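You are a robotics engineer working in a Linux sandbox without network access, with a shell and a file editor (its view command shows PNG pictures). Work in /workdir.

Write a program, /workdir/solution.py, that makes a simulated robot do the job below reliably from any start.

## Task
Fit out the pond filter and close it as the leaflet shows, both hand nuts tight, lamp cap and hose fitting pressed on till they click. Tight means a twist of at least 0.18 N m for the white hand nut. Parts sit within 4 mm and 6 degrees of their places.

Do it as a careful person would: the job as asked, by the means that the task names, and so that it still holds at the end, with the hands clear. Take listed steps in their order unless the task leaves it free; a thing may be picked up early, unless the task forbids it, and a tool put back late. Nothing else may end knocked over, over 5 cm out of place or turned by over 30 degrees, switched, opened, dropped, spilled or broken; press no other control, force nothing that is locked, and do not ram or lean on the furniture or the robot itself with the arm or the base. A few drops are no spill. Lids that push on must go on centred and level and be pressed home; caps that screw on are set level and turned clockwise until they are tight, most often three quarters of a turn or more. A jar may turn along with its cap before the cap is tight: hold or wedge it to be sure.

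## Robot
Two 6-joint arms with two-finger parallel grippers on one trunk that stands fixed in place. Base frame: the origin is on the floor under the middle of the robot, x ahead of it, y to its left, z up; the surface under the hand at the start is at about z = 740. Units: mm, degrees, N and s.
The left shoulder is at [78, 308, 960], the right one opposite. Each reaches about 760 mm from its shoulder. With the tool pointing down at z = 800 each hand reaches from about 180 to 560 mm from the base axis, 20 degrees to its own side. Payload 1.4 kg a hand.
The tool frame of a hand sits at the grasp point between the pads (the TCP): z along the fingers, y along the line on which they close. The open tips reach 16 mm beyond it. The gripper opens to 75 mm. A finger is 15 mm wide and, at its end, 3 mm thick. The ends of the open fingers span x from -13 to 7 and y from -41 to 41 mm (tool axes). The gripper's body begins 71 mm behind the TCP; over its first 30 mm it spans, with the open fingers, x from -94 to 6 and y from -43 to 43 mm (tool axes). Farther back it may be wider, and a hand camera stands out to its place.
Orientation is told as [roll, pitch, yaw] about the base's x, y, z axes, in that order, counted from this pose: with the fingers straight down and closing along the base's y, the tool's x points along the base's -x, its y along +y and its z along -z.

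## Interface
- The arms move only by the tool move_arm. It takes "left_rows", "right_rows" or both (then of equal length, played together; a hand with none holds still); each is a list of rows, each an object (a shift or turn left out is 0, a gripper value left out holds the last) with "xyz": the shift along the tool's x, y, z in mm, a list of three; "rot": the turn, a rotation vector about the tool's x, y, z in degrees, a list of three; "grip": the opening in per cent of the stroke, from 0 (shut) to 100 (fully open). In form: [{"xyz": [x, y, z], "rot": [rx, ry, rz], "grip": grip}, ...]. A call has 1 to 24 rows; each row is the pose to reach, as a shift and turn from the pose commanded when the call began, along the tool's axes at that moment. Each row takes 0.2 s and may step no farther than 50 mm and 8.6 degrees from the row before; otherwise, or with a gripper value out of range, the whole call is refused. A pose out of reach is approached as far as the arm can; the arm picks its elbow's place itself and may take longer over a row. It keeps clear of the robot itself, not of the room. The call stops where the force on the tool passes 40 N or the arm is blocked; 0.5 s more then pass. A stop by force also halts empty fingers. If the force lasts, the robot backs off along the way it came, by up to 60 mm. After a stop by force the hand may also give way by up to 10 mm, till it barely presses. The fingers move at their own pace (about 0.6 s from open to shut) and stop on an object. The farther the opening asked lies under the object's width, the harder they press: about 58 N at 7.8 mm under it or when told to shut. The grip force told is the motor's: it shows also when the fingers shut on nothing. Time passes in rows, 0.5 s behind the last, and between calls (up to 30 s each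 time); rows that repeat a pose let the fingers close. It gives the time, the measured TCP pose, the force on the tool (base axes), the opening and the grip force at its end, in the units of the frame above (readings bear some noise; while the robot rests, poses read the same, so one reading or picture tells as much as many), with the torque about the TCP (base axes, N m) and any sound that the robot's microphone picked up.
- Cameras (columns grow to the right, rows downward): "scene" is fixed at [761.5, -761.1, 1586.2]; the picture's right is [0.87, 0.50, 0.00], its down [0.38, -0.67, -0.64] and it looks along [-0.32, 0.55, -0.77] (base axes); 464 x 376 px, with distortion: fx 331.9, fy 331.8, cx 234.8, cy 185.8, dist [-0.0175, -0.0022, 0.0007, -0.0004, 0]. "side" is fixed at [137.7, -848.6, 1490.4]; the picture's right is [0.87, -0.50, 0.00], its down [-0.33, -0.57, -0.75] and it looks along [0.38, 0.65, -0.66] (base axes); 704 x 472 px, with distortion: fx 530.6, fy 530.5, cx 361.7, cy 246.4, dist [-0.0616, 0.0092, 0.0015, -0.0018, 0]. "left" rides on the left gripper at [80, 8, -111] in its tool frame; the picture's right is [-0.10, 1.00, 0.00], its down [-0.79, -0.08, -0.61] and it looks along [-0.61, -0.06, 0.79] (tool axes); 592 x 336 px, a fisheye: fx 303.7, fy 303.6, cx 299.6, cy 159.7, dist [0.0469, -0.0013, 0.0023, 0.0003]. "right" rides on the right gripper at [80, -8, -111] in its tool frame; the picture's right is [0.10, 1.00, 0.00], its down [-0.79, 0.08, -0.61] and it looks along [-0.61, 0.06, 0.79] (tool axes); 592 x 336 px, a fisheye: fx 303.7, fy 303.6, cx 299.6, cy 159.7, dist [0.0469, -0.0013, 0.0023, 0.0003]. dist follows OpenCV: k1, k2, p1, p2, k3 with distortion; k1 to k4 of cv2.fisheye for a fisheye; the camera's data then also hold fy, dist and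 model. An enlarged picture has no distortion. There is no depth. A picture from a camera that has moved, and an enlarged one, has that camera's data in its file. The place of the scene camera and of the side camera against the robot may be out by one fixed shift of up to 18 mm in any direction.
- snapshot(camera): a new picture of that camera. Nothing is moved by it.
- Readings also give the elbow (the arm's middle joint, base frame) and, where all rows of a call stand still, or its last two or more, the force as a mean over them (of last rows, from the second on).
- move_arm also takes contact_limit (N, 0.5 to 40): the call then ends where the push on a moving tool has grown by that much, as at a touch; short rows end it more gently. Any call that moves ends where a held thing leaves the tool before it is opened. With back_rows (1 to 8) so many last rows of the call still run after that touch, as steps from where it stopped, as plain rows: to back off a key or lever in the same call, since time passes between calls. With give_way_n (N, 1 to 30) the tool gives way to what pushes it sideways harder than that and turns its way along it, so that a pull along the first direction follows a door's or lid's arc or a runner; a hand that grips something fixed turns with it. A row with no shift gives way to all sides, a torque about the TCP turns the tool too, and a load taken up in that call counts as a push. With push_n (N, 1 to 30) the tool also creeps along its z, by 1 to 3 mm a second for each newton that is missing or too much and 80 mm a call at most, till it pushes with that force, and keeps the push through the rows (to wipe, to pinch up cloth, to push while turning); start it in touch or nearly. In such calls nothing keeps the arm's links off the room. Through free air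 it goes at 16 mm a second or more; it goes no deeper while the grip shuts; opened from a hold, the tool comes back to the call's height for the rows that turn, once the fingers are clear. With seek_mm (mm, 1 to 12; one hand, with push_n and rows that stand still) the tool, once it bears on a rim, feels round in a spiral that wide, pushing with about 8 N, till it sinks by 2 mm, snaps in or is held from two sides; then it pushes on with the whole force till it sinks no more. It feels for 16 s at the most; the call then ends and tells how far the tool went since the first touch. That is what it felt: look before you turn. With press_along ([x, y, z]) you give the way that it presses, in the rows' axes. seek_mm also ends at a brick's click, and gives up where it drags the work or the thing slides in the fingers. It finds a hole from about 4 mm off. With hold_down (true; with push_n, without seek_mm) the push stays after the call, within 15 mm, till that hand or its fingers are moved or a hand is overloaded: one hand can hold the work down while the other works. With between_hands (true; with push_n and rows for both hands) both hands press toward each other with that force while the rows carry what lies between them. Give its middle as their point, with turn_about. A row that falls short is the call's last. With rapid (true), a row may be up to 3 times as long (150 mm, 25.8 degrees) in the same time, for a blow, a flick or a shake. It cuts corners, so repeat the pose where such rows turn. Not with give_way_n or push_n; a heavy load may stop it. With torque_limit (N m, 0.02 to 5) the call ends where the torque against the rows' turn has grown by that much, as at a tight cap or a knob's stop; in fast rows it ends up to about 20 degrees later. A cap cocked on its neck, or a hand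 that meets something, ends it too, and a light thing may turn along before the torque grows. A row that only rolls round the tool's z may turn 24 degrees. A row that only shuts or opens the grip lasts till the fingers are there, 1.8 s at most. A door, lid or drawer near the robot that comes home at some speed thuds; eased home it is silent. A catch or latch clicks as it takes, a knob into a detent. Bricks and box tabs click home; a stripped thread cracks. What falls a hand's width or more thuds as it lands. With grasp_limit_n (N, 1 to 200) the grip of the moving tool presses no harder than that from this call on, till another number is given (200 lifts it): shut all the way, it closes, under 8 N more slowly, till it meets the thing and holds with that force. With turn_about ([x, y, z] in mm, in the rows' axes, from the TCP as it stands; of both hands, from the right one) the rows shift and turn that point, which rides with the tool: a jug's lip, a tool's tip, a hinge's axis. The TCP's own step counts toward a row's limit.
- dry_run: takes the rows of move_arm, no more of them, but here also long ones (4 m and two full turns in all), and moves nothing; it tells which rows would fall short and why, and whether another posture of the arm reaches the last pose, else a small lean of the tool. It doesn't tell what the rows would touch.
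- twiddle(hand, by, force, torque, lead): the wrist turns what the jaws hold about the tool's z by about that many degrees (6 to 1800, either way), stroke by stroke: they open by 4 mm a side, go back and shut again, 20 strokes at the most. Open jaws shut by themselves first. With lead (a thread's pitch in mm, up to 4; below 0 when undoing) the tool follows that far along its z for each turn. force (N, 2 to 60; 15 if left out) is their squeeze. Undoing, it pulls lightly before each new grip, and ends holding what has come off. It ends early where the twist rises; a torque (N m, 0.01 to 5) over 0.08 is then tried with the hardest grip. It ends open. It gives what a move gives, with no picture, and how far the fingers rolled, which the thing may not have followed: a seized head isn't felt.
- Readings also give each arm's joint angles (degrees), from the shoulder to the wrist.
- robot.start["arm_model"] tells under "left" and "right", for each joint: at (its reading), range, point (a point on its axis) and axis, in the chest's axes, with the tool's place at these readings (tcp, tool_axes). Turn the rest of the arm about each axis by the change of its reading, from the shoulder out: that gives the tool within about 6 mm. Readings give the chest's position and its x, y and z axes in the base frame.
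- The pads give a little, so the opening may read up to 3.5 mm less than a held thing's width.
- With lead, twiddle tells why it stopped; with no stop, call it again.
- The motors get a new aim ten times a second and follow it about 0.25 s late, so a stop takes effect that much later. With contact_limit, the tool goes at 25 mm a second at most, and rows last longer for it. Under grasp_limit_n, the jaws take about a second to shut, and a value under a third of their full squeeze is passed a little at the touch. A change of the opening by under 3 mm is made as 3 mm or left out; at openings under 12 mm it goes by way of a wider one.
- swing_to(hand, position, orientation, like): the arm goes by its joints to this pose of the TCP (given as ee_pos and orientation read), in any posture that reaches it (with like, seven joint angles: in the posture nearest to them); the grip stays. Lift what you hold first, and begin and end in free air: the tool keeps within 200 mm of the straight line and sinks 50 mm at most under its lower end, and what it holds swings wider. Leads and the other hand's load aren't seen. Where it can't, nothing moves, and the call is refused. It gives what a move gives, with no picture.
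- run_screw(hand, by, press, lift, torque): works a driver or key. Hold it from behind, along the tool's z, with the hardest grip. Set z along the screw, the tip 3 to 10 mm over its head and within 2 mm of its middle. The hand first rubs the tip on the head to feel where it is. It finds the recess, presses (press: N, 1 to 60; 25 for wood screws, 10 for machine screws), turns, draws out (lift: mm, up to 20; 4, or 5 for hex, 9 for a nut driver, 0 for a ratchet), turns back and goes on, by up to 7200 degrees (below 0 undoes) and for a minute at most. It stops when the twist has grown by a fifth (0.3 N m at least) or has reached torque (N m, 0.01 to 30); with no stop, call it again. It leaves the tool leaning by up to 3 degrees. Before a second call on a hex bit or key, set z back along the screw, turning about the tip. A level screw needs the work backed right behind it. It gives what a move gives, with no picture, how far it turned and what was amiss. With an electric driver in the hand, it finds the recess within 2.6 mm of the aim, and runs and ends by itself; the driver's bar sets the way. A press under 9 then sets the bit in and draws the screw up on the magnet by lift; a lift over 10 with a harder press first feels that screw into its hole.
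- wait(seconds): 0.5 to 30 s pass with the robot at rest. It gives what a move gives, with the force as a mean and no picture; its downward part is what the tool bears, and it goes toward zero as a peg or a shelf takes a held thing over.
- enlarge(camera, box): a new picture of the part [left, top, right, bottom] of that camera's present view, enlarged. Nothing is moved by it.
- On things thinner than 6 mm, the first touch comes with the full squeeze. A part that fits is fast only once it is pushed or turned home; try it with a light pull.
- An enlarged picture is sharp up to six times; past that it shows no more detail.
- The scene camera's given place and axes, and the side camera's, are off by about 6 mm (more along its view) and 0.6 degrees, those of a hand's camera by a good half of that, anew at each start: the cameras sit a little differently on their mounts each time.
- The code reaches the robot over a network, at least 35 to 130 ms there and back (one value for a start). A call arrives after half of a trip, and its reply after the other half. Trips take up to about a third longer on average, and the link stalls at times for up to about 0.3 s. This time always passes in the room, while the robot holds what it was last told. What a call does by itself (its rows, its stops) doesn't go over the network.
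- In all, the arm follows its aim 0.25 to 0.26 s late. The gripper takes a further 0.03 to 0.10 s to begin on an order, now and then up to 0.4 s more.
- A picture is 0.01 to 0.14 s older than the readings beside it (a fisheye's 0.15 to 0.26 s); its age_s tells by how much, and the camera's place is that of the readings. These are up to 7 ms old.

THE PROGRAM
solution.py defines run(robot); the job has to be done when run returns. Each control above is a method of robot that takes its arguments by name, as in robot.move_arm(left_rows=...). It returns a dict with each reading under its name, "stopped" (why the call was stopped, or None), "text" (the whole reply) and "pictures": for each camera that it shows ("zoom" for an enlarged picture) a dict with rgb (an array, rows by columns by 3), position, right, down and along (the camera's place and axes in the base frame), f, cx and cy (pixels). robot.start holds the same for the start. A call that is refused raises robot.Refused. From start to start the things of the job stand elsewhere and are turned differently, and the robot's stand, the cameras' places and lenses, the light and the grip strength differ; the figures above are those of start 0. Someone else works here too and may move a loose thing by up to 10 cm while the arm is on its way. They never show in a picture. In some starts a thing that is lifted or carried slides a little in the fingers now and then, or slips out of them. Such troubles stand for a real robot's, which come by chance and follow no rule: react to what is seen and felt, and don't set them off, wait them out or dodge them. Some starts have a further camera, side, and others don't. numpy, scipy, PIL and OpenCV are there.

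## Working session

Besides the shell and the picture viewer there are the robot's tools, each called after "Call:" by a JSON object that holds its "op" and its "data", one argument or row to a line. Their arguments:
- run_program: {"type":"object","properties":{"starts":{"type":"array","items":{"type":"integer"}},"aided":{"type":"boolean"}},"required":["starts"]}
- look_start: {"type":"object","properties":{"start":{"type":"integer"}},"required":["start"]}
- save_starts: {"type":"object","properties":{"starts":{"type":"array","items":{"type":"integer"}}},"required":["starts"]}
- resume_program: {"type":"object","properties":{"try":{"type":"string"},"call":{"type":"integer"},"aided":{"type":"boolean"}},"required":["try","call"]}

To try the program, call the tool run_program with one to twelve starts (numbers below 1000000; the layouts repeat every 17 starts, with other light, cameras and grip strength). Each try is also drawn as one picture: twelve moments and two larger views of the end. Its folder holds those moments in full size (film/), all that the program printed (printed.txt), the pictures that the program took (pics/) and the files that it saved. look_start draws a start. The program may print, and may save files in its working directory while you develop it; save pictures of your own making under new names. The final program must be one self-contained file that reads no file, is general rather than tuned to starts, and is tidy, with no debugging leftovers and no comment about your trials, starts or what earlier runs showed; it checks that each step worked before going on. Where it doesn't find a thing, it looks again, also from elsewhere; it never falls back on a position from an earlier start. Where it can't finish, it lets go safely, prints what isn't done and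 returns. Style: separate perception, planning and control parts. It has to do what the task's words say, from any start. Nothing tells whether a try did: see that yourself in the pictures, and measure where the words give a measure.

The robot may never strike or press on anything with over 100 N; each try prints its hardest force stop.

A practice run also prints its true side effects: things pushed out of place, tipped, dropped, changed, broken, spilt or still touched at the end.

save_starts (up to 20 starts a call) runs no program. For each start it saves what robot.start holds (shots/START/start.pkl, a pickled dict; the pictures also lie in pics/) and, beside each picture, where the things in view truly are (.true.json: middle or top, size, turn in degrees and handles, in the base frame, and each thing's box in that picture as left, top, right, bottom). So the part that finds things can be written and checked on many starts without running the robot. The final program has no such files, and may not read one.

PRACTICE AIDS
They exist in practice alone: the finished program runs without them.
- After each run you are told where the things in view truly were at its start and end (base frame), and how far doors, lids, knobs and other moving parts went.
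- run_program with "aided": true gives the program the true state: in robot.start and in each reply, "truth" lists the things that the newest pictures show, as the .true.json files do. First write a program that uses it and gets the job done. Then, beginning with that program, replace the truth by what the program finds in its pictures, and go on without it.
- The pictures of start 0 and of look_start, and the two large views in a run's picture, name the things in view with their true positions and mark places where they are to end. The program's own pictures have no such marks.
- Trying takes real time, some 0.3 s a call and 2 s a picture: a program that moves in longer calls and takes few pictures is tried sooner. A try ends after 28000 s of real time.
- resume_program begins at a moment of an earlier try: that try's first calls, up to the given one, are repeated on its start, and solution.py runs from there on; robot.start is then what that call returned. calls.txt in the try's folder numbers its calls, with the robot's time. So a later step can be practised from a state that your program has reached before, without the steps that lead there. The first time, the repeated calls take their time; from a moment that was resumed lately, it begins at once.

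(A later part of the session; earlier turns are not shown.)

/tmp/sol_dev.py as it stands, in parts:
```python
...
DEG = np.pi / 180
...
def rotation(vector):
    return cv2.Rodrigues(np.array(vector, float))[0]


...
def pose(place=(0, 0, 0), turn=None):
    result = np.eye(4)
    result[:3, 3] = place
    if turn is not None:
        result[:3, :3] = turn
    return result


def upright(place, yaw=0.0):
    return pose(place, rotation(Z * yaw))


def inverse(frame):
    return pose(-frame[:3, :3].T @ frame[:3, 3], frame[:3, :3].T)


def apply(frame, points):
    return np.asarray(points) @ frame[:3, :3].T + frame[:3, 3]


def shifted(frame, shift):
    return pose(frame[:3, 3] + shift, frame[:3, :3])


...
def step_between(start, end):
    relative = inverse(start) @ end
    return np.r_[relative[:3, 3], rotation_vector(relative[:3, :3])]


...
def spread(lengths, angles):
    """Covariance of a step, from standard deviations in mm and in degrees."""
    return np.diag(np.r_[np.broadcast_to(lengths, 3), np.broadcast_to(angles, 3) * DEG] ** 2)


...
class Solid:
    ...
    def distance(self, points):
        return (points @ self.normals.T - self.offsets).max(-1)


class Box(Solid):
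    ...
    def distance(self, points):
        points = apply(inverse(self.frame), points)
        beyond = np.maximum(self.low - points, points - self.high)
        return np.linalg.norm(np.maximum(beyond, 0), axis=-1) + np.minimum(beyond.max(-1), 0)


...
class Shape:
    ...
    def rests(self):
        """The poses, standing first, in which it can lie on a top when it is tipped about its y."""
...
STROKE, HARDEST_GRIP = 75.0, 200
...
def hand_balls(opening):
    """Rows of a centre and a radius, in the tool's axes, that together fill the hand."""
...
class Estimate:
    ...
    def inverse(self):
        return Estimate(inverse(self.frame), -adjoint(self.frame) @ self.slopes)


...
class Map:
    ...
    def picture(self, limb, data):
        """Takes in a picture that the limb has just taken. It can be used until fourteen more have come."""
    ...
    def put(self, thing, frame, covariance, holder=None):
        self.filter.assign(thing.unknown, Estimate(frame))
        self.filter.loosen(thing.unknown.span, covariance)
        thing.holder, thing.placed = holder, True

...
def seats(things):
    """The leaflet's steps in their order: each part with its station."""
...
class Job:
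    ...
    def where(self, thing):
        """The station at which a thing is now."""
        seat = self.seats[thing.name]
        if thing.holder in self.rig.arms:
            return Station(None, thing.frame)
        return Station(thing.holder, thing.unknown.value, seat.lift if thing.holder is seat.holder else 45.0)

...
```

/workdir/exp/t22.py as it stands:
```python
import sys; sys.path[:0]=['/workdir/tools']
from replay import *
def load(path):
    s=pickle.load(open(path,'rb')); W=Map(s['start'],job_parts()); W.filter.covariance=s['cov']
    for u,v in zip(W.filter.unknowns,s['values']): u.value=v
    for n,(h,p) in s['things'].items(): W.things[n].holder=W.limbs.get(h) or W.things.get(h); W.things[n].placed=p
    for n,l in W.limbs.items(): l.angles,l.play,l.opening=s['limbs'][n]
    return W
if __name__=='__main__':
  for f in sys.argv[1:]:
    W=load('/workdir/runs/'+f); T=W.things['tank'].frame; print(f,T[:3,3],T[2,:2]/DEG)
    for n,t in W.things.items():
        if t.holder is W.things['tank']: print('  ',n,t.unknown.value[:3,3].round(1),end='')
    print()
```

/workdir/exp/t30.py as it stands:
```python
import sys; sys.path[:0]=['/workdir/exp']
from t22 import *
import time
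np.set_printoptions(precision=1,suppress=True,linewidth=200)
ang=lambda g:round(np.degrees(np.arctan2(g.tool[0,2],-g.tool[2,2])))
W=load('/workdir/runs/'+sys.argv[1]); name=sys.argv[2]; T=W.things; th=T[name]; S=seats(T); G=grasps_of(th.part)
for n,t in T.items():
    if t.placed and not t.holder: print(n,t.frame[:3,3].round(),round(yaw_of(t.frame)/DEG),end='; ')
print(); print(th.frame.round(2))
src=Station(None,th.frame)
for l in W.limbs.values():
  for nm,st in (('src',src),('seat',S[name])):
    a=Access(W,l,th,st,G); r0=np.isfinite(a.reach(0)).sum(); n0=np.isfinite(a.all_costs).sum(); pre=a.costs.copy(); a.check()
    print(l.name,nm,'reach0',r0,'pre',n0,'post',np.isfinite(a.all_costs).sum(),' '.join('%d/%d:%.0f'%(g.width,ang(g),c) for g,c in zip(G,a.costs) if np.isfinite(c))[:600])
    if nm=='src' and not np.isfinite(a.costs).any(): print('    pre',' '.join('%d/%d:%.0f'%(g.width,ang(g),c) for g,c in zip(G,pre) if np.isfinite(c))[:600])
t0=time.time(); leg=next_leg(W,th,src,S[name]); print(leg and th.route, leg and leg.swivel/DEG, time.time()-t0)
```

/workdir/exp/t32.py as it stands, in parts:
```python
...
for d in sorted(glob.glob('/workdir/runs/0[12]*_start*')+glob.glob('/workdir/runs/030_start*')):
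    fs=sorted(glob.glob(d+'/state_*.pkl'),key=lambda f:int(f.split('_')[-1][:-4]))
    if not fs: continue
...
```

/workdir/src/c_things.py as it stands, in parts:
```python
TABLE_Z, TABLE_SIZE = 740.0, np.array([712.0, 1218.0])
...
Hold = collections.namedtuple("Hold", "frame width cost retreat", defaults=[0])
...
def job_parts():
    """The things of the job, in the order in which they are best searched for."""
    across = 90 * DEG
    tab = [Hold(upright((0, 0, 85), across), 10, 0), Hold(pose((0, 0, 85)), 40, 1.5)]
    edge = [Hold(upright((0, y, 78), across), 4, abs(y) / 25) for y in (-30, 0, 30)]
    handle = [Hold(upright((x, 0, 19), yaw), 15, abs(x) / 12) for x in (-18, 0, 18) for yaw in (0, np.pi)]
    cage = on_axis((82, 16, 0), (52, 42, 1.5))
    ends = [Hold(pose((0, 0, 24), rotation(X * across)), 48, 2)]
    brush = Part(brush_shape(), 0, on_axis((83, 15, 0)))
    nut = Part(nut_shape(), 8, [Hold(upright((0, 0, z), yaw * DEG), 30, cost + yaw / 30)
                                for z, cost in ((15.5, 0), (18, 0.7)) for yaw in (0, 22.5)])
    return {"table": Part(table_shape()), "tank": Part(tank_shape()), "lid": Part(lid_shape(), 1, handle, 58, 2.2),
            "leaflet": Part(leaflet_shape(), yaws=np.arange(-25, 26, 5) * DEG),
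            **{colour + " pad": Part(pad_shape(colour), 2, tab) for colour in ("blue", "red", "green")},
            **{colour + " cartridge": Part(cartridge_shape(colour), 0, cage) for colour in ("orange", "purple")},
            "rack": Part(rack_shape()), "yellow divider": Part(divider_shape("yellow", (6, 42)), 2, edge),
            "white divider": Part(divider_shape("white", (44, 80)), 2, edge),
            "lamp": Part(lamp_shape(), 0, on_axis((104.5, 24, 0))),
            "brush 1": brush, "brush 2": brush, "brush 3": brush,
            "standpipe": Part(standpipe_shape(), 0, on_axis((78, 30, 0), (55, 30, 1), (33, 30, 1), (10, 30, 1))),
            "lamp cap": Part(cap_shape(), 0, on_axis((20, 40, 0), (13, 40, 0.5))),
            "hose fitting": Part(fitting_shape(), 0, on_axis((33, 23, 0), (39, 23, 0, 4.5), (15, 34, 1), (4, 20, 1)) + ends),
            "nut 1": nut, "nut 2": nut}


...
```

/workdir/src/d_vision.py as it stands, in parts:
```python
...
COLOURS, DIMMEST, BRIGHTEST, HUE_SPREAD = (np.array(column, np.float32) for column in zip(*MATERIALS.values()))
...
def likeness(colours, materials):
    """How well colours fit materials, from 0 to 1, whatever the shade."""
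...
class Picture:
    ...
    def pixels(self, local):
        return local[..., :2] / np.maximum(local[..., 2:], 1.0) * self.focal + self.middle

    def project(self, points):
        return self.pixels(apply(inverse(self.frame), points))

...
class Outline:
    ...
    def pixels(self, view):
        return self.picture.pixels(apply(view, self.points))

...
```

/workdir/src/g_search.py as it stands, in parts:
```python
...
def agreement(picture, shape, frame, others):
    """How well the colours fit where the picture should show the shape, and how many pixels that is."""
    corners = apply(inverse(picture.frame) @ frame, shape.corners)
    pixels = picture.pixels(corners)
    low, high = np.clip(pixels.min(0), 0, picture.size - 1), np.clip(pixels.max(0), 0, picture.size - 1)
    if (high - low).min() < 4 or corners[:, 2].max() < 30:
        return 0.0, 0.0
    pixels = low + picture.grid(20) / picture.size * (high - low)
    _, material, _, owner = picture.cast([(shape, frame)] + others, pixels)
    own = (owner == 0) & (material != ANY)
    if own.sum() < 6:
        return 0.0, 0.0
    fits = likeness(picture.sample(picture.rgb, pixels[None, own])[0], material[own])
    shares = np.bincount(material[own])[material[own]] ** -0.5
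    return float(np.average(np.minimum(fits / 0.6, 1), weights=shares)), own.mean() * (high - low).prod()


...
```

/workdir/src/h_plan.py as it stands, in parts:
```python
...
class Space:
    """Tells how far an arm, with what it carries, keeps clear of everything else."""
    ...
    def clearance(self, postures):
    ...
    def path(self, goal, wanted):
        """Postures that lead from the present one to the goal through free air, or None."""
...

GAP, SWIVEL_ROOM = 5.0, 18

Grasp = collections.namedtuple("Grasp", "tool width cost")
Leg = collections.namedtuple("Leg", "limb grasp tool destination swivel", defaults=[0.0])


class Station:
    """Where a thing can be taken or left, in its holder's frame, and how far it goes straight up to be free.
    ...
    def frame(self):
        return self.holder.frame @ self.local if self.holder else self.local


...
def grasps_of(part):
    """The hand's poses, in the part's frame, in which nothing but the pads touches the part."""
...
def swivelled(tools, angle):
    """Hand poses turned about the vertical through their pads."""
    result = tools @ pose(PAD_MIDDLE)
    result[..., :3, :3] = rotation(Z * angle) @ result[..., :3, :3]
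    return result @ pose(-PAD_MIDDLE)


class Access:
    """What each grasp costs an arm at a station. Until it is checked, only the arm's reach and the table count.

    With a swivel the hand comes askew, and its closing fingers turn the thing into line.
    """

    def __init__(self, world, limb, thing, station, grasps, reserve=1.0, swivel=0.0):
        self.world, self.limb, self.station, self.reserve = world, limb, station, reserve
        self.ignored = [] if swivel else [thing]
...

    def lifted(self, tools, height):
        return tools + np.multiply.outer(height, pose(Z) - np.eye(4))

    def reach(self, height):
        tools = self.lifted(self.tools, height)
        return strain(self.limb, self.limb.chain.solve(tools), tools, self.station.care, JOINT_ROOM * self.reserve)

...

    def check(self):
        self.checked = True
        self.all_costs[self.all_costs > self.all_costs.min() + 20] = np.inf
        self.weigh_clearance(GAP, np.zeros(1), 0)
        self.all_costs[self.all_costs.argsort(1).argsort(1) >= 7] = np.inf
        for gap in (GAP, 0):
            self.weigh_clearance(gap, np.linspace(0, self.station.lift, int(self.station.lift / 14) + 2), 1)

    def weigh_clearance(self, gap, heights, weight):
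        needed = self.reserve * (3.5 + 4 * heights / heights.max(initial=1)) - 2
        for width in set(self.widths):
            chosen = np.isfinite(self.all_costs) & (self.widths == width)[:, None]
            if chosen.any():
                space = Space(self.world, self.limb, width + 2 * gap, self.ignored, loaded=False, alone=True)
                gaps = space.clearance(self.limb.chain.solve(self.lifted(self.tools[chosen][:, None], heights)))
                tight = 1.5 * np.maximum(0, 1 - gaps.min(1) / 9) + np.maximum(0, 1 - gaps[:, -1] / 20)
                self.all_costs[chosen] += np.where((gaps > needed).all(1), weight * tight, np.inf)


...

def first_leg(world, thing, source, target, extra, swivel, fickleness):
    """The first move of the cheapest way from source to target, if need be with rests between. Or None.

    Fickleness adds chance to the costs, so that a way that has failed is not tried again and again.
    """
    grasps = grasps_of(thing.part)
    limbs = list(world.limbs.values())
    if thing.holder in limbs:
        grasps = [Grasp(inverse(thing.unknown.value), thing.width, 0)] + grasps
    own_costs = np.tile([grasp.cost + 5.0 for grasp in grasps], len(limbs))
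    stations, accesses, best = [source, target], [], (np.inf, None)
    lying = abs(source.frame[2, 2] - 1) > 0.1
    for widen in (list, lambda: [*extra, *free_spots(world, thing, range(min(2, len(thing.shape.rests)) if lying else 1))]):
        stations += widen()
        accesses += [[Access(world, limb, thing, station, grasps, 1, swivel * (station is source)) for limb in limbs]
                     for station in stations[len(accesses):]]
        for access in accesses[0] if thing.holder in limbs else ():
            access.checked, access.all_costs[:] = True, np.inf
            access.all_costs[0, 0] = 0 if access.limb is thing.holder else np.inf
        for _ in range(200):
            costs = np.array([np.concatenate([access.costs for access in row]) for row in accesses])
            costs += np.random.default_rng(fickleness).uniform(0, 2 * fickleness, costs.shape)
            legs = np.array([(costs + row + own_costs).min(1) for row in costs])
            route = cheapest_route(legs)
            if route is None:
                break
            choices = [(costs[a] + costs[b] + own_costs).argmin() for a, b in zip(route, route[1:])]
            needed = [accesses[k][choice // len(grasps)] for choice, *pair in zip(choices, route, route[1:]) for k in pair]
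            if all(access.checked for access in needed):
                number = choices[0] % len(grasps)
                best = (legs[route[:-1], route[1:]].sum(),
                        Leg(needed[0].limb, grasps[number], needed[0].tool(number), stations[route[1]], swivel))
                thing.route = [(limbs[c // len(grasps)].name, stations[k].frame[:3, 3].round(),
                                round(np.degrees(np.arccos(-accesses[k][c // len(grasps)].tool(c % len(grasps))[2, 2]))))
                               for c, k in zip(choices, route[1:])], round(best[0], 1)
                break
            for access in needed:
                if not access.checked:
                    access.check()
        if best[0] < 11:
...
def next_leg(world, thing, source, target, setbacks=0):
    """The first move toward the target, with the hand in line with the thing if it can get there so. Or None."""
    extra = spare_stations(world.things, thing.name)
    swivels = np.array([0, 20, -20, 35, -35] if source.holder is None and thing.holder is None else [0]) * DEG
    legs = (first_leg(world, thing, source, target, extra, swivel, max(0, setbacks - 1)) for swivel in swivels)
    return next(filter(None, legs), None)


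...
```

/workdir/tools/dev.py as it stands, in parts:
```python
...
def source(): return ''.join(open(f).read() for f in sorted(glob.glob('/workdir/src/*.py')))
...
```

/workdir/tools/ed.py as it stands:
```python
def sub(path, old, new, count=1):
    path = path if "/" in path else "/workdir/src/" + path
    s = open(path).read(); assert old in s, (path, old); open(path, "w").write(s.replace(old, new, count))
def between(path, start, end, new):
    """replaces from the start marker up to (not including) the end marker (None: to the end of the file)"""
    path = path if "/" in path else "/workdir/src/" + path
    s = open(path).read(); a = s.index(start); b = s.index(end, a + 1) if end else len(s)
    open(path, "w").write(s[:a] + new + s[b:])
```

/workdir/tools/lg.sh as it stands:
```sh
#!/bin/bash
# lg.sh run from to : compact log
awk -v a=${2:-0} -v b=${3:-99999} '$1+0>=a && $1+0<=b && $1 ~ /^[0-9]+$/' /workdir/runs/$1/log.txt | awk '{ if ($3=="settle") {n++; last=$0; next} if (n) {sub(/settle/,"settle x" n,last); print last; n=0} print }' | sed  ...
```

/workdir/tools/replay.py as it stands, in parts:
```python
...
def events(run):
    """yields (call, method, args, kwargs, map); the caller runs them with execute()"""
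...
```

```bash
cd /workdir && python - <<'EOF'
import sys; sys.path.insert(0,'tools')
from ed import *
sub('c_things.py','ends = [Hold(pose((0, 0, 24), rotation(X * across)), 48, 2)]','ends = [Hold(pose((0, 0, 24), rotation(X * across)), 48, 2, 4.5)]')
sub('h_plan.py','''Leg = collections.namedtuple("Leg", "limb grasp tool destination swivel", defaults=[0.0])
''','''
# How a hand comes at a thing: the share of the usual clearance that it keeps, the gap at each open
# finger, and how far it is turned out of line with the thing. Later styles are for cramped places.
Style = collections.namedtuple("Style", "reserve gap swivel")
STYLES = [Style(1, GAP, 0), Style(0.6, 3, 0)] + [Style(0.6, 4, way * size * DEG) for size in (15, 30, 45) for way in (1, -1)]
Leg = collections.namedtuple("Leg", "limb grasp tool destination style", defaults=STYLES[:1])
''')
between('h_plan.py','class Access:','    def lifted(','''def opening_for(width, style):
    return min(width + 2 * style.gap + round(SWIVEL_ROOM * abs(style.swivel)), STROKE - 1)


class Access:
    """What each grasp costs an arm at a station. Until it is checked, only the arm's reach and the table count."""

    def __init__(self, world, limb, thing, station, grasps, style):
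        self.world, self.limb, self.station, self.style = world, limb, station, style
        self.ignored = [] if style.swivel else [thing]
        self.widths = np.array([grasp.width for grasp in grasps])
        tools = station.frame @ thing.part.twins @ np.array([grasp.tool for grasp in grasps])[:, None]
        self.tools = swivelled(tools, style.swivel)
        self.all_costs = self.reach(0) + 0.3 * self.reach(station.lift)
        balls = np.array([hand_balls(opening_for(width, style)).T for width in self.widths])
        lowest = (self.tools[..., 2, :3] @ balls[:, :3] - balls[:, None, 3]).min(-1) + self.tools[..., 2, 3]
        self.all_costs[lowest < TABLE_Z + 3.5 * style.reserve - 2] = np.inf
        self.expected = 3 * np.maximum(0, 1 - (lowest - TABLE_Z) / 9)
        self.checked = False

''')
sub('h_plan.py','JOINT_ROOM * self.reserve)','JOINT_ROOM * self.style.reserve)')
between('h_plan.py','    def check(self):','                gaps = space.clearance(self.limb','''    def check(self):
        self.checked = True
        self.all_costs[self.all_costs > self.all_costs.min() + 20] = np.inf
        self.weigh_clearance(True, np.zeros(1), 0)
        self.all_costs[self.all_costs.argsort(1).argsort(1) >= 7] = np.inf
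        for opened in (True, False):
            self.weigh_clearance(opened, np.linspace(0, self.station.lift, int(self.station.lift / 14) + 2), 1)

    def weigh_clearance(self, opened, heights, weight):
        needed = self.style.reserve * (3.5 + 4 * heights / heights.max(initial=1)) - 2
        for width in set(self.widths):
            chosen = np.isfinite(self.all_costs) & (self.widths == width)[:, None]
            if chosen.any():
                opening, ignored = (opening_for(width, self.style), self.ignored) if opened else (width, [self.thing])
                space = Space(self.world, self.limb, opening, ignored, loaded=False, alone=True)
''')
sub('h_plan.py','self.ignored = [] if style.swivel else [thing]','self.thing, self.ignored = thing, [] if style.swivel else [thing]')
sub('h_plan.py','GAP, SWIVEL_ROOM = 5.0, 18','GAP, SWIVEL_ROOM = 5.0, 30')
sub('h_plan.py','def first_leg(world, thing, source, target, extra, swivel, fickleness):','def first_leg(world, thing, source, target, extra, style, fickleness):')
sub('h_plan.py','''[[Access(world, limb, thing, station, grasps, 1, swivel * (station is source)) for limb in limbs]
                     for station in stations[len(accesses):]]''','''[[Access(world, limb, thing, station, grasps, style if station is source else style._replace(swivel=0))
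                      for limb in limbs] for station in stations[len(accesses):]]''')
sub('h_plan.py','stations[route[1]], swivel))','stations[route[1]], style))')
between('h_plan.py','    swivels = np.array([0, 20','    return next(filter','''    styles = [style for style in STYLES if not style.swivel or not (source.holder or thing.holder)]
    legs = (first_leg(world, thing, source, target, extra, style, max(0, setbacks - 1)) for style in styles)
''')
EOF
cat > exp/t33.py <<'EOF'
import sys,glob,time; sys.path[:0]=['/workdir/exp']
from t22 import *
def closed(s):
    d=f'/workdir/runs/030_start{s}'; fs=sorted(glob.glob(d+'/state_*.pkl'),key=lambda f:int(f.split('_')[-1][:-4]))
    W=load(fs[0]); T=W.things; S=seats(T)
    for n in list(S)[:15]: W.put(T[n],S[n].local,spread(1,.2),S[n].holder)
    return W,T,S
def sample(W,rng):
    T=W.things; th=T['hose fitting']
    while True:
        p=np.r_[rng.uniform(205,660),rng.uniform(-450,100),TABLE_Z]
        g=min(t.shape.distance(apply(inverse(t.frame),np.array([p+10*Z,p+105*Z]))).min() for n,t in T.items() if t.known and n not in('table','hose fitting'))
        if g>55 and np.linalg.norm(p[:2]-(60,-300))<650: break
    rest=th.shape.rests[1]; rest=shifted(rest,-apply(rest,th.shape.centre)*(1,1,0))
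    W.put(th,upright(p,rng.uniform(0,6.283))@rest,spread(1,.2))
if __name__=='__main__':
  C=collections.Counter()
  for s in range(23,32):
    W,T,S=closed(s); th=T['hose fitting']; G=grasps_of(th.part); rng=np.random.default_rng(s)
    for k in range(25):
        sample(W,rng); res=None
        for i,st in enumerate(STYLES):
            A=[Access(W,l,th,Station(None,th.frame),G,st) for l in W.limbs.values()]
            for a in A: a.check()
            ws={g.width for a in A for g,c in zip(G,a.costs) if np.isfinite(c)}
            if ws: res=(i,'ends' if ws=={48} else ''); break
        C[res]+=1
        if res is None: print(s,T['tank'].frame[:2,3].round(),th.frame[:2,3].round(),round(np.degrees(np.arctan2(th.frame[1,2],th.frame[0,2]))))
  print(C)
EOF
tools/build.sh tools/hooks.py; cat tools/dev.py | head; sed -i 's/Access(W,l,th,st,G)/Access(W,l,th,st,G,STYLES[0])/; s/leg and leg.swivel\/DEG/leg and leg.style/' exp/t30.py exp/t31.py; time python exp/t33.py;  python exp/t30.py 030_start25/state_263.pkl "blue pad" | tail -1; python exp/t30.py 030_start29/state_1078.pkl "hose fitting" | tail -1; python exp/t30.py 030_start31/state_995.pkl "hose fitting" | tail -1
```

```text
import sys,glob,pickle,time,json
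sys.path.insert(0,'/workdir/tools')
from mont import mont
import types
def source(): return ''.join(open(f).read() for f in sorted(glob.glob('/workdir/src/*.py')))
import linecache
_s=source(); open('/tmp/sol_dev.py','w').write(_s)
def note(*a): pass
exec(compile(_s,'/tmp/sol_dev.py','exec'),globals())
np.set_printoptions(precision=2,suppress=True,linewidth=170)
27 [406. -99.] [538. -35.] -2
Counter({(0, ''): 220, (1, ''): 2, (0, 'ends'): 1, (2, ''): 1, None: 1})
([('left', array([515.,  -5., 746.]), 37)], np.float64(13.4)) Style(reserve=0.6, gap=3, swivel=0) 0.7510581016540527
([('left', array([422., -42., 852.]), 52), ('left', array([452., 172., 847.]), 15)], np.float64(25.4)) Style(reserve=0.6, gap=4, swivel=-0.5235987755982988) 15.839864730834961
([('left', array([228., 176., 761.]), 5), ('left', array([351.,  72., 852.]), 67), ('left', array([385., 106., 847.]), 0)], np.float64(29.3)) Style(reserve=0.6, gap=3, swivel=0) 8.22881555557251
real	0m11.413s
user	0m11.377s
sys	0m0.084s
```

```bash
cd /workdir && tools/lg.sh 030_start25 108 120 150; tools/lg.sh 030_start25 155 178 150 | grep -v settle; echo; tools/lg.sh 030_start28 24 46 190; echo; tools/lg.sh 030_start31 24 36 150; python tools/mont.py view/m.png 4 0.6 runs/030_start25/ov/{0111,0157,0168,0218}.jpg runs/030_start28/ov/{0027,0036}.jpg runs/030_start31/ov/0027.jpg
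```

```text
 108 204 track r tank sup 0.93 mer 0.93 n 338 [-0.1 0.1 0. ] [-0. 0. 0.]
 108 204 track r white divider sup 0.81 mer 0.81 n 213 [-0.4 0.8 -1.4] [ 0.3 -0.3 -0.1]
 108 204 left white divider [-0.2 -0.2 2.1] [-0. -0.3 -0.1] sd [0.5 0.5 0.5] [0.3 0.2 0.4] grip 
 108 204 == BEGIN brush 1 cpu 42
 108 204 leg ([('left', ([472., -58., 746.]), 45)], (16.1)) 0.0
 111 209 track l brush 1 sup 0.49 mer 0.49 n 217 [ 2.5 -0.7 -2.3] [ 0.1 0. -0.1]
 111 209 trouble the brush 1 is not where it was
 115 218 review [] [0.05] [(0.73), (0.32), (0.12), (0.27)] [[ 1. 0. 0. 679.8]
 115 218 leg ([('left', ([472., -58., 746.]), 45)], (16.1)) 0.0
 118 223 track l brush 1 sup 0.50 mer 0.50 n 219 [-0.4 1.2 -2.4] [ 0.1 -0.1 0. ]
 120 225 track l brush 1 sup 0.61 mer 0.61 n 215 [-0.2 0.5 -0.2] [-0. 0.4 0. ]
 157 289 track l brush 2 sup 0.53 mer 0.53 n 218 [ 2.3 0.8 -1.2] [-0. -0.1 0.1]
 157 289 trouble the brush 2 is not where it was
 161 298 review [] [0.05] [(0.7), (0.33), (0.24), (0.09), (0.15)] [[ 1. 0. 0. 614.8]
 161 298 leg ([('left', ([562., -54., 746.]), 45)], (14.0)) 0.0
 164 304 track l brush 2 sup 0.58 mer 0.58 n 218 [-2.2 0.5 -2. ] [0.1 0.9 0. ]
 166 307 track l brush 2 sup 0.62 mer 0.62 n 208 [-1.9 0.2 -0. ] [-0. 0.4 0. ]
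 168 309 track l brush 2 sup 0.42 mer 0.42 n 104 [3.6 3. 4.5] [-0. -0.4 0.2]
 168 309 trouble the brush 2 is not where it was
 173 321 review [] [0.05] [(0.68), (0.4), (0.34), (0.06), (0.27)] [[ 1. 0. 0. 618. ]
 173 321 leg ([('left', ([562., -54., 746.]), 45)], (14.7)) 0.0
 176 327 track l brush 2 sup 0.64 mer 0.64 n 218 [-0.5 0. -2.2] [-0.1 0.1 0. ]
 178 329 track l brush 2 sup 0.59 mer 0.59 n 211 [-1. -0.2 -0.1] [-0.1 0.5 -0. ]

 24 42 == BEGIN yellow divider cpu 26
 24 42 leg ([('left', ([404., 126., 747.]), 0)], (5.3)) 0.0
 27 71 track l yellow divider sup 0.94 mer 0.53 n 193 [-0.6 0.5 1.8] [0. 1. 0.2]
 27 71 trouble the yellow divider is not where it was
 32 81 review [] [(0.93), (0.05)] [(0.83), (0.82), (0.05), (0.83)] [[ 1. -0. 0. 220.5]
 32 81 leg ([('left', ([404., 126., 747.]), 0)], (5.3)) 0.0
 36 90 track l yellow divider sup 0.70 mer 0.35 n 203 [-3.5 0.6 0.5] [-0. 0.6 -0.4]
 36 90 trouble the yellow divider is not where it was
 40 99 review ['rack'] [(0.93), (0.05)] [(0.05), (0.01), (0.83), (0.68), (0.01), (0.05), (0.83), (0.84)] [[ 1. -0. 0. 223.6]
 40 99 leg ([('left', ([404., 126., 747.]), 7)], (6.3)) 0.0
 44 110 track l yellow divider sup 0.91 mer 0.84 n 202 [-2.2 0.5 0.4] [-0. 0.3 -0.2]
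 46 113 track l yellow divider sup 0.82 mer 0.77 n 203 [-0.6 0.3 0.5] [-0.1 0.1 -0. ]

 24 40 == BEGIN yellow divider cpu 29
 24 40 leg ([('left', ([390., 75., 747.]), 0)], (5.2)) 0.0
 27 72 track l yellow divider sup 0.85 mer 0.48 n 268 [-1.1 -0.2 0.5] [-0.1 1.1 0.1]
 27 72 trouble the yellow divider is not where it was
 31 80 review [] [(0.87), (0.05)] [(0.84), (0.59), (0.83), (0.36), (0.13), (0.27), (0.47)] [[ 1. 0.1 0. 214.8]
 31 80 leg ([('left', ([390., 75., 747.]), 0)], (5.2)) 0.0
 34 88 track l yellow divider sup 0.83 mer 0.51 n 201 [-0.4 0.9 -0.1] [0. 0.3 0.5]
 36 90 track l yellow divider sup 0.86 mer 0.59 n 262 [-2.7 -0.1 -0.3] [ 0. 0.2 -0.2]
```

View /workdir/view/m.png

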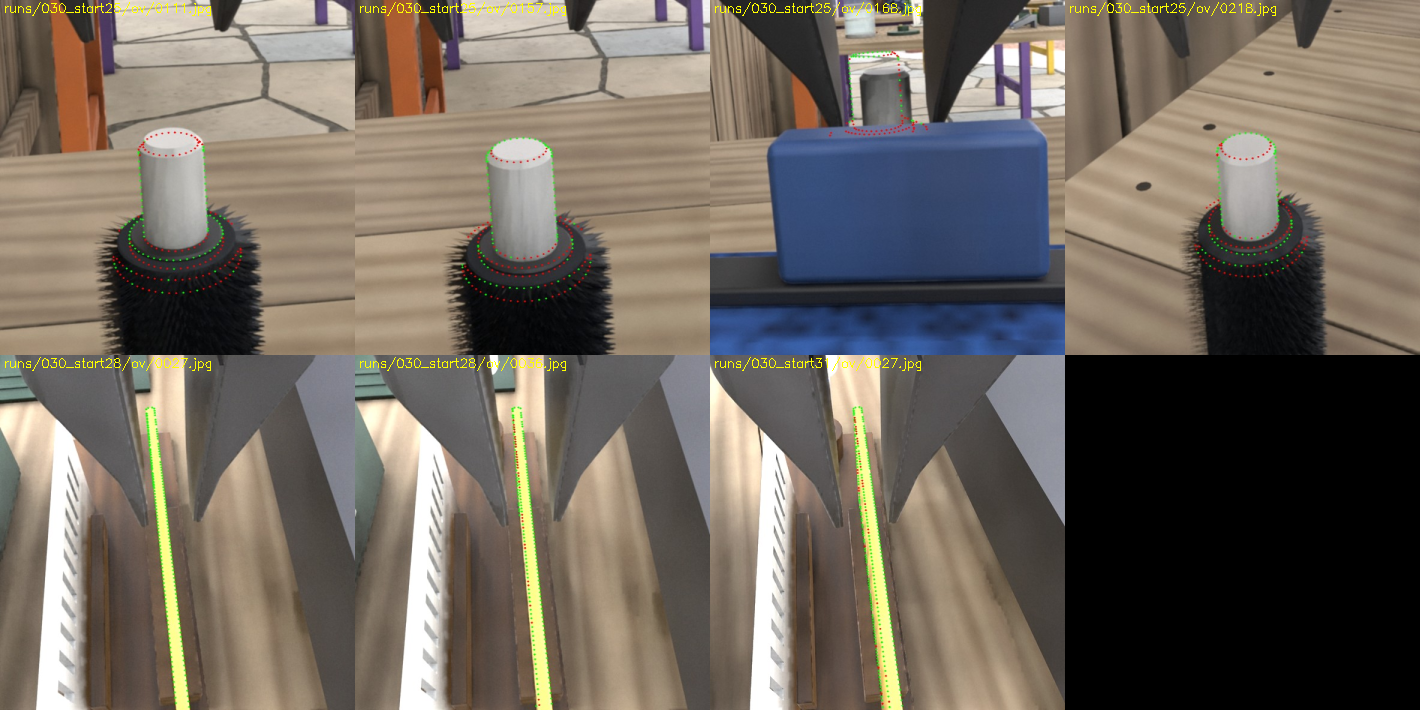

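```bash
cd /workdir && cat src/d_vision.py; sed -n 1,50p src/b_solids.py
```

```text
# ======================================================================================
# Perception: pictures and model fitting
# ======================================================================================

# Colour of a face that looks up, beside wood of the colour given; the least and the most of that
# brightness that the material shows; how far its hue strays.
MATERIALS = {
    "any": ((128, 128, 128), 1e-3, 1e3, 10.0),
    "wood": ((164, 145, 123), 0.45, 1.35, 0.025),
    "tank": ((128, 148, 138), 0.17, 1.25, 0.03),
    "lid": ((78, 92, 83), 0.4, 1.45, 0.03),
    "label": ((228, 226, 220), 0.45, 1.35, 0.035),
    "steel": ((240, 242, 246), 0.33, 1.3, 0.04),
    "grey": ((160, 163, 162), 0.4, 1.3, 0.04),
    "pipe": ((162, 166, 168), 0.3, 1.15, 0.03),
    "white": ((246, 244, 241), 0.42, 1.3, 0.035),
    "glass": ((205, 208, 223), 0.5, 1.3, 0.035),
    "black": ((31, 32, 35), 0.03, 1.7, 0.1),
    "dark": ((83, 84, 86), 0.3, 1.35, 0.04),
    "hand": ((92, 91, 92), 0.2, 1.7, 0.04),
    "yellow": ((245, 208, 85), 0.33, 1.2, 0.06),
    "orange": ((224, 131, 70), 0.4, 1.3, 0.06),
    "purple": ((116, 88, 152), 0.35, 1.5, 0.06),
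    "red": ((174, 66, 60), 0.25, 1.3, 0.08),
    "green": ((72, 130, 81), 0.22, 1.35, 0.07),
    "blue": ((57, 90, 157), 0.3, 1.35, 0.07),
    "red tab": ((202, 104, 97), 0.4, 1.3, 0.08),
    "green tab": ((109, 165, 116), 0.4, 1.3, 0.06),
    "blue tab": ((93, 125, 187), 0.4, 1.3, 0.06),
    "rack": ((100, 80, 66), 0.3, 1.4, 0.055),
}
MATERIAL_INDEX = {name: index for index, name in enumerate(MATERIALS)}
COLOURS, DIMMEST, BRIGHTEST, HUE_SPREAD = (np.array(column, np.float32) for column in zip(*MATERIALS.values()))
ANY, HAND = MATERIAL_INDEX["any"], MATERIAL_INDEX["hand"]


def likeness(colours, materials):
    """How well colours fit materials, from 0 to 1, whatever the shade."""
    wanted = COLOURS[materials]
    level = (colours * wanted).sum(-1) / (wanted * wanted).sum(-1)
    stray = ((colours - level[..., None] * wanted) ** 2).sum(-1)
    stray /= 16 + HUE_SPREAD[materials] ** 2 * (colours * colours).sum(-1)
    level = np.maximum(level, 1e-3)
    beyond = np.log(np.maximum(1, np.maximum(DIMMEST[materials] / level, level / BRIGHTEST[materials])))
    return 1 / (1 + stray / 3 + (beyond / 0.25) ** 2) ** 2


def shaded(materials, normals):
    return COLOURS[materials] * (0.62 + 0.38 * np.clip(normals[:, 2:], -0.5, 1))


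def cast(bodies, origin, directions):
    """Depth, material, normal and body number of what each ray meets first."""
    count = len(directions)
    depth, material = np.full(count, np.inf), np.full(count, ANY)
    normal, owner = np.zeros((count, 3)), np.full(count, -1)
    for number, (shape, frame) in enumerate(bodies):
        eye, rays = apply(inverse(frame), origin), directions @ frame[:3, :3]
        middle = shape.centre - eye
        near = np.flatnonzero(middle @ middle - (rays @ middle) ** 2 < (shape.radius + 1) ** 2)
        rays = rays[near]
        for solid in shape.seen if len(near) else ():
            middle = solid.centre - eye
            some = np.flatnonzero(middle @ middle - (rays @ middle) ** 2 < solid.radius ** 2)
            if not len(some):
                continue
            slope = rays[some] @ solid.normals.T + 1e-12
            reach = (solid.offsets - solid.normals @ eye) / slope
            entries = np.where(slope < 0, reach, -np.inf)
            entry, which = entries.max(1), near[some]
            hit = (entry > 0) & (entry < np.where(slope > 0, reach, np.inf).min(1)) & (entry < depth[which])
            which = which[hit]
            depth[which], material[which], owner[which] = entry[hit], MATERIAL_INDEX[solid.material], number
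            normal[which] = solid.normals[entries[hit].argmax(1)] @ frame[:3, :3].T
    return depth, material, normal, owner


class Picture:
    """A picture without distortion. Its frame is the best guess of where the camera truly was."""

    def __init__(self, data):
        self.raw = data["rgb"]
        self.rgb = self.raw.astype(np.float32)
        self.size = np.array(self.raw.shape[1::-1])
        self.focal, self.middle = data["f"], np.array([data["cx"], data["cy"]])
        left, _, right = np.linalg.svd(np.column_stack([data["right"], data["down"], data["along"]]))
        self.told = pose(data["position"], left @ right)
        self.camera = Unknown(self.told, None)

    @property
    def frame(self):
        return self.camera.value

    def pixels(self, local):
        return local[..., :2] / np.maximum(local[..., 2:], 1.0) * self.focal + self.middle

    def project(self, points):
        return self.pixels(apply(inverse(self.frame), points))

    def rays(self, pixels):
        return unit(np.c_[(pixels - self.middle) / self.focal, np.ones(len(pixels))]) @ self.frame[:3, :3].T

    def shows(self, pixels, margin=2):
        return ((pixels >= margin) & (pixels <= self.size - 1 - margin)).all(-1)

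    def cast(self, bodies, pixels):
        return cast(bodies, self.frame[:3, 3], self.rays(pixels))

    def sample(self, image, pixels):
        """The image's values at a two-dimensional array of pixels."""
        return cv2.remap(image, pixels.astype(np.float32), None, cv2.INTER_LINEAR, borderMode=cv2.BORDER_REPLICATE)

    def grid(self, count):
        shares = (np.arange(count) + 0.5) / count
        return np.stack(np.meshgrid(shares, shares), -1).reshape(-1, 2) * self.size

    def balance(self, bodies):
        """Takes out exposure and colour cast by comparing the picture with what it should show."""
        pixels = self.grid(28)
        _, material, normal, _ = self.cast(bodies, pixels)
        seen = self.sample(cv2.blur(self.raw, (5, 5)), pixels[None])[0].astype(float)
        usable = np.isin(material, [MATERIAL_INDEX[name] for name in ("wood", "tank", "lid")])
        usable &= (normal[:, 2] > 0.7) & (seen.max(1) < 250) & (seen.min(1) > 8)
        if usable.sum() < 12:
            return
        ratios = np.log(COLOURS[material[usable]] / seen[usable])
        casts = ratios - ratios.mean(1, keepdims=True)
        support = (np.linalg.norm(casts[:, None] - casts, axis=2) < 0.05).sum(1)
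        support = support * np.exp(-(casts ** 2).sum(1) / 0.06)
        agreeing = np.linalg.norm(casts - casts[support.argmax()], axis=1) < 0.07
        gain = np.median(casts[agreeing], axis=0) + np.percentile(ratios[agreeing].mean(1), 35)
        self.rgb = np.minimum(self.raw * np.exp(gain).astype(np.float32), 300)


def fisheye_box(lens, camera, points, most=340):
    """The part of a hand camera's view that shows the points, or as many of them as a box so wide can."""
    local = apply(inverse(camera), points)
    off_axis = np.arctan2(np.hypot(local[:, 0], local[:, 1]), local[:, 2])
    bent = off_axis * (1 + sum(k * off_axis ** (2 * power + 2) for power, k in enumerate(lens["dist"])))
    size = np.array(lens["rgb"].shape[1::-1])
    pixels = np.clip(unit(local[:, :2]) * bent[:, None] * lens["f"] + (lens["cx"], lens["cy"]), 0, size)
    half = np.clip(np.ptp(pixels, axis=0) / 2 + 10, 45, most / 2)
    middle = np.clip((pixels.min(0) + pixels.max(0)) / 2, np.minimum(half, size / 2), np.maximum(size - half, size / 2))
    return np.clip(np.r_[middle - half, middle + half], 0, np.r_[size, size]).astype(int).tolist()


class Outline:
    """The edges of one body that a picture should show, with what lies to either side of them."""

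    def __init__(self, picture, shape, frame, others, spacing=5.0, most=500):
        self.picture = picture
        view = inverse(picture.frame) @ frame
        edges = shape.edges(inverse(view)[:3, 3])
        local = apply(view, edges[:, :3])
        pixels = picture.pixels(local)
        way = picture.pixels(local + 0.1 * edges[:, 3:] @ view[:3, :3].T) - pixels
        keep = np.flatnonzero(picture.shows(pixels, 4) & (local[:, 2] > 30))
        run = np.cumsum(np.minimum(10 * np.linalg.norm(way[keep], axis=1), 4 * spacing))
        spacing = max(spacing, run[-1] / (4 * most)) if len(run) else spacing
        keep = keep[np.flatnonzero(np.diff(run // spacing, prepend=-1))]
        pixels, across = pixels[keep], unit(way[keep]) @ [[0, 1], [-1, 0]]
        distance = np.linalg.norm(local[keep], axis=1)
        aside = across * np.maximum(1.5, 0.5 * picture.focal / distance)[:, None]
        hits = picture.cast([(shape, frame)] + others, np.vstack([pixels - aside, pixels + aside, pixels]))
        depth, material, normal, owner = (part.reshape(3, len(keep), *part.shape[1:]) for part in hits)
        crease = (normal[0] * normal[1]).sum(1) < 0.7
        visible = (depth[2] > distance - 1.2) & (owner[:2] == 0).any(0)
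        visible &= ~((owner[:2] != 0) & (depth[:2] < distance - 3)).any(0)
        visible &= (material[0] != material[1]) | (crease & (material[0] != ANY))
        self.points, self.across = edges[keep[visible], :3], across[visible]
        self.materials = material[:2, visible]
        shades = [shaded(material[side, visible], normal[side, visible]).sum(1) for side in (0, 1)]
        self.brightening = np.log(shades[1] / shades[0]) * (self.materials != ANY).all(0)
        self.view = view

    def pixels(self, view):
        return self.picture.pixels(apply(view, self.points))

    def motion(self, view):
        """How a step of the body moves the points in the picture: points by 2 by 6."""
        local = apply(view, self.points)
        slopes = np.zeros((len(local), 2, 3))
        slopes[:, 0, 0] = slopes[:, 1, 1] = 1
        slopes[:, :, 2] = -local[:, :2] / local[:, 2:]
        slopes = (slopes * (self.picture.focal / local[:, 2, None, None])) @ view[:3, :3]
        return np.concatenate([slopes, np.cross(self.points[:, None], slopes)], axis=2)

    def candidates(self, reach):
        """Along each point's normal: the offsets of the likeliest edges, and their weights."""
        picture = self.picture
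        offsets = np.arange(-reach - 3, reach + 3.1, 0.5)
        line = self.pixels(self.view)[:, None] + offsets[:, None] * self.across[:, None]
        along = self.across[:, None, ::-1] * [1, -1]
        profile = np.mean([picture.sample(picture.rgb, line + k * along) for k in (-1.5, -0.5, 0.5, 1.5)], axis=0)
        profile = cv2.GaussianBlur(profile, (5, 1), 1.0)
        slope = np.linalg.norm(profile[:, 2:] - profile[:, :-2], axis=2)
        before, here, after = slope[:, 4:-6], slope[:, 5:-5], slope[:, 6:-4]
        sides = profile[:, 1:-11], profile[:, 11:-1]
        levels = [side.sum(2) + 25 for side in sides]
        strength = (here / (0.012 * (levels[0] + levels[1]) / 2 + 0.8)) ** 2
        weight = strength / (strength + 1.5) * ((here > before) & (here >= after))
        for side, material in zip(sides, self.materials):
            weight *= 0.08 + 0.92 * likeness(side, material[:, None]) ** 0.5
        crossed = [likeness(side, material[:, None]) for side, material in zip(sides[::-1], self.materials)]
        distinct = (self.materials[0] != self.materials[1])[:, None]
        for fit, material in zip(crossed, self.materials):
            weight *= 1 - 0.4 * fit * distinct * (material != ANY)[:, None]
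        wrong = (np.abs(self.brightening) > 0.3)[:, None] & (self.brightening[:, None] * (levels[1] - levels[0]) < 0)
        weight *= np.where(wrong, np.where(distinct, 0.5, 0.1), 1)
        place = offsets[6:-6] + 0.25 * np.clip((before - after) / (before + after - 2 * here - 1e-6), -1, 1)
        best = np.argsort(-weight, axis=1)[:, :6]
        return np.take_along_axis(place, best, 1), np.take_along_axis(weight, best, 1)

    def region_search(self, covariance, rng):
        """The step within the covariance at which the colours to both sides of the edges fit best."""
        picture = self.picture
        useful = np.flatnonzero(self.materials[0] != self.materials[1])
        if len(useful) < 8:
            return np.zeros(6)
        useful = useful[np.linspace(0, len(useful) - 1, min(120, len(useful))).astype(int)]
        start, motion = self.pixels(self.view)[useful], self.motion(self.view)[useful]
        materials, across = self.materials[:, useful], self.across[useful]
        maps = {index: likeness(picture.rgb[::2, ::2], index) * (index != ANY) for index in np.unique(materials)}
        size = np.linalg.svd(start - start.mean(0), compute_uv=False)[1] / len(start) ** 0.5
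        information = np.linalg.inv(covariance + 1e-10 * np.eye(6))
        steps = rng.multivariate_normal(np.zeros(6), 1.5 * covariance, 1500)
        for stage, share in enumerate((0.35, 0.25, 0.15, 0.1, 0.05)):
            gap = float(np.clip(share * size, 2, 12))
            pixels = start + np.einsum("pij,sj->spi", motion, steps)
            score = -0.002 * np.einsum("si,ij,sj->s", steps, information, steps)
            for index, image in maps.items():
                image = cv2.GaussianBlur(image.astype(np.float32), (0, 0), gap / 4)
                for side, sign in ((0, -1), (1, 1)):
                    own = materials[side] == index
                    if own.any() and index != ANY:
                        inner, outer = (picture.sample(image, (pixels[:, own] + s * gap * across[own]) / 2)
                                        for s in (sign, -sign))
                        score += (inner - outer).sum(1) / len(useful)
            elite = steps[np.argsort(-score)[:30]]
            noise = rng.multivariate_normal(np.zeros(6), covariance * (0.3 * 0.55 ** stage) ** 2, 570)
            steps = np.vstack([elite, elite[rng.integers(0, 30, 570)] + noise])
        return elite[:5].mean(0)


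class Fit:
    """A body's pose as one picture shows it: the frame, its information and the edges' support."""

    def __init__(self, picture, shape, frame, covariance, others):
        self.frame, self.information, self.gradient = frame, np.zeros((6, 6)), np.zeros(6)
        self.support, self.count = 0.0, 0
        rng = np.random.default_rng(0)
        prior = np.linalg.inv(covariance + 1e-10 * np.eye(6))
        for stage in range(4):
            outline = Outline(picture, shape, self.frame, others)
            if len(outline.points) < 10:
                self.support = 0.0
                return
            slopes = np.einsum("pi,pij->pj", outline.across, outline.motion(outline.view))
            if stage == 0:
                doubt = np.sqrt(np.mean(np.einsum("pi,ij,pj->p", slopes, covariance, slopes)))
                if doubt > 3.5:
                    self.frame = nudged(frame, outline.region_search(covariance, rng))
                continue
            reach = int(np.clip(3 * doubt + 2, 4, 14)) if stage == 1 else 4
            offsets, weights = outline.candidates(reach)
            gone = step_between(frame, self.frame)
            step = self.settle(slopes, offsets, weights, prior, gone, reach if stage == 1 else 0, rng)
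            self.frame = nudged(self.frame, step)
        self.outline, self.count = outline, len(slopes)

    def settle(self, slopes, offsets, weights, prior, gone, reach, rng):
        """The step that brings the most edge points onto candidates, from several beginnings."""
        worth = min(1.0, 60 / len(slopes))
        steps = np.zeros((1, 6))
        if reach:
            room = np.linalg.inv(prior + slopes.T @ slopes / len(slopes) * (3 / reach) ** 2)
            steps = np.vstack([steps, rng.multivariate_normal(np.zeros(6), room, 11)])
        for width in ([reach / 3, reach / 4, 2, 1.5] if reach else []) + [1.2, 1.0, 0.8, 0.7, 0.6, 0.6]:
            misses = offsets - (steps @ slopes.T)[..., None]
            shares = weights * np.exp(-0.5 * (misses / width) ** 2)
            totals = shares.sum(2)
            trust = totals / (totals + 0.08) * worth / width ** 2
            pull = (shares * misses).sum(2) / (totals + 1e-9)
            information = np.einsum("sp,pi,pj->sij", trust, slopes, slopes, optimize=True)
            gradient = (trust * pull) @ slopes
            steps = steps + np.linalg.solve(information + prior, (gradient - (steps + gone) @ prior)[..., None])[..., 0]
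        whole = steps + gone
        best = np.argmax(worth * np.log(totals + 0.08).sum(1) - 0.5 * np.einsum("si,ij,sj->s", whole, prior, whole))
        self.information, self.gradient = information[best], prior @ whole[best]
        near = (weights * np.exp(-0.5 * (misses[best] / 1.2) ** 2)).max(1)
        self.support = float(np.minimum(near / 0.3, 1).mean())
        self.misses, self.trust = pull[best], trust[best] * width ** 2 / worth
        return steps[best]


# ======================================================================================
# Shapes
# ======================================================================================

EDGE_SPACING = 1.5


class Solid:
    """A convex piece of one material, with points along those edges that a camera may see."""

    frame = np.eye(4)

    def __init__(self, corners, material, lines=(), sharp=True):
        self.corners = np.array(corners, float)
        self.material = material
        self.sharp = sharp
        hull = ConvexHull(self.corners)
        planes, self.volume = np.unique(hull.equations.round(6), axis=0), hull.volume
        self.normals, self.offsets = planes[:, :3], -planes[:, 3]
        self.centre = (self.corners.min(0) + self.corners.max(0)) / 2
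        self.radius = np.linalg.norm(self.corners - self.centre, axis=1).max()
        self.lines = [self.along(*line) for line in lines]

    @staticmethod
    def along(start, end):
        count = max(2, int(np.linalg.norm(end - start) / EDGE_SPACING))
        shares = (np.arange(count)[:, None] + 0.5) / count
        return np.c_[start + shares * (end - start), np.tile((end - start) / count, (count, 1))]

    def moved(self, frame):
        other, turn = copy.copy(self), frame[:3, :3].T
        other.corners, other.centre = apply(frame, self.corners), apply(frame, self.centre)
        other.normals, other.frame = self.normals @ turn, frame @ self.frame
        other.offsets = self.offsets + other.normals @ frame[:3, 3]
        other.lines = [np.c_[apply(frame, line[:, :3]), line[:, 3:] @ turn] for line in self.lines]
        return other

    def edges(self, eye):
        """Rows of a point and the way to the next point."""
        return self.lines

    def distance(self, points):
        return (points @ self.normals.T - self.offsets).max(-1)


class Box(Solid):
    def __init__(self, xs, ys, zs, material, frame=np.eye(4), sharp=True):
        self.low, self.high = np.sort(np.array([xs, ys, zs], float)).T
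        self.frame = frame
```

```bash
cd /workdir && python - <<'EOF'
import sys; sys.path.insert(0,'tools')
from ed import *
sub('d_vision.py','''    def grid(self, count):''','''    def likeness(self, pixels, materials):
        """How well the colours at some pixels fit materials. A burnt-out channel may stand for any higher value."""
        colours, raw = (self.sample(image, pixels[None])[0] for image in (self.rgb, self.raw))
        restored = np.where(raw > 250, (colours / COLOURS[materials]).max(1, keepdims=True) * COLOURS[materials], colours)
        return np.maximum(likeness(colours, materials), likeness(restored, materials))

    def grid(self, count):''')
sub('g_search.py','fits = likeness(picture.sample(picture.rgb, pixels[None, own])[0], material[own])','fits = picture.likeness(pixels[own], material[own])')
EOF
cat > exp/t34.py <<'EOF'
import sys; sys.path[:0]=['/workdir/tools']
from replay import *
def note(kind,*a):
    if kind=='track' and sys.argv[3] in a[1].name:
        p,thing,f,merit,which=a; s=step_between(thing.frame,f.frame)
        c=p.project(apply(f.frame,[(0,0,87.8)]))
        print(p.number,p.limb.name[0],thing.name,'sup %.2f mer %.2f n %d'%(f.support,merit,f.count),'WIDE'*which,s[:3].round(1),p.sample(p.raw,c[None])[0],p.sample(p.rgb,c[None])[0])
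dev.note=note
for call,m,a,k,W in events(sys.argv[1]):
    if call>int(sys.argv[2]): break
    if m!='picture': getattr(W,m)(*a,**k)
EOF
python exp/t34.py 030_start28 50 yellow; python exp/t34.py 030_start31 45 yellow
```

```text
27 l yellow divider sup 0.94 mer 0.53 n 193  [-0.6  0.5  1.8] [[183 159  68]] [[300.   295.16 133.23]]
36 l yellow divider sup 0.70 mer 0.35 n 203  [-3.5  0.6  0.5] [[202 177  77]] [[300.   299.83 138.44]]
44 l yellow divider sup 0.91 mer 0.84 n 202  [-2.2  0.5  0.4] [[194 169  76]] [[300.   275.8  129.92]]
46 l yellow divider sup 0.82 mer 0.76 n 203  [-0.6  0.3  0.5] [[144 125  58]] [[251.52 220.32 107.57]]
48 l yellow divider sup 0.74 mer 0.67 n 266  [-0.6 -0.7 -0.1] [[53 48 32]] [[92.91 85.02 60.44]]
27 l yellow divider sup 0.85 mer 0.48 n 268  [-1.1 -0.2  0.5] [[211 189  87]] [[300.   300.   148.64]]
34 l yellow divider sup 0.83 mer 0.51 n 201  [-0.4  0.9 -0.1] [[207 185  86]] [[300.   300.   146.57]]
36 l yellow divider sup 0.86 mer 0.61 n 262  [-3.3 -1.1 -0.1] [[160 143  67]] [[282.07 246.63 118.18]]
38 l yellow divider sup 0.77 mer 0.58 n 262  [-2.3 -2.   0.5] [[63 56 31]] [[111.55  96.78  55.98]]
45 l yellow divider sup 0.99 mer 0.99 n 129  [ 0.2 -0.9 -1. ] [[67 59 24]] [[82.21 71.47 29.46]]
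```

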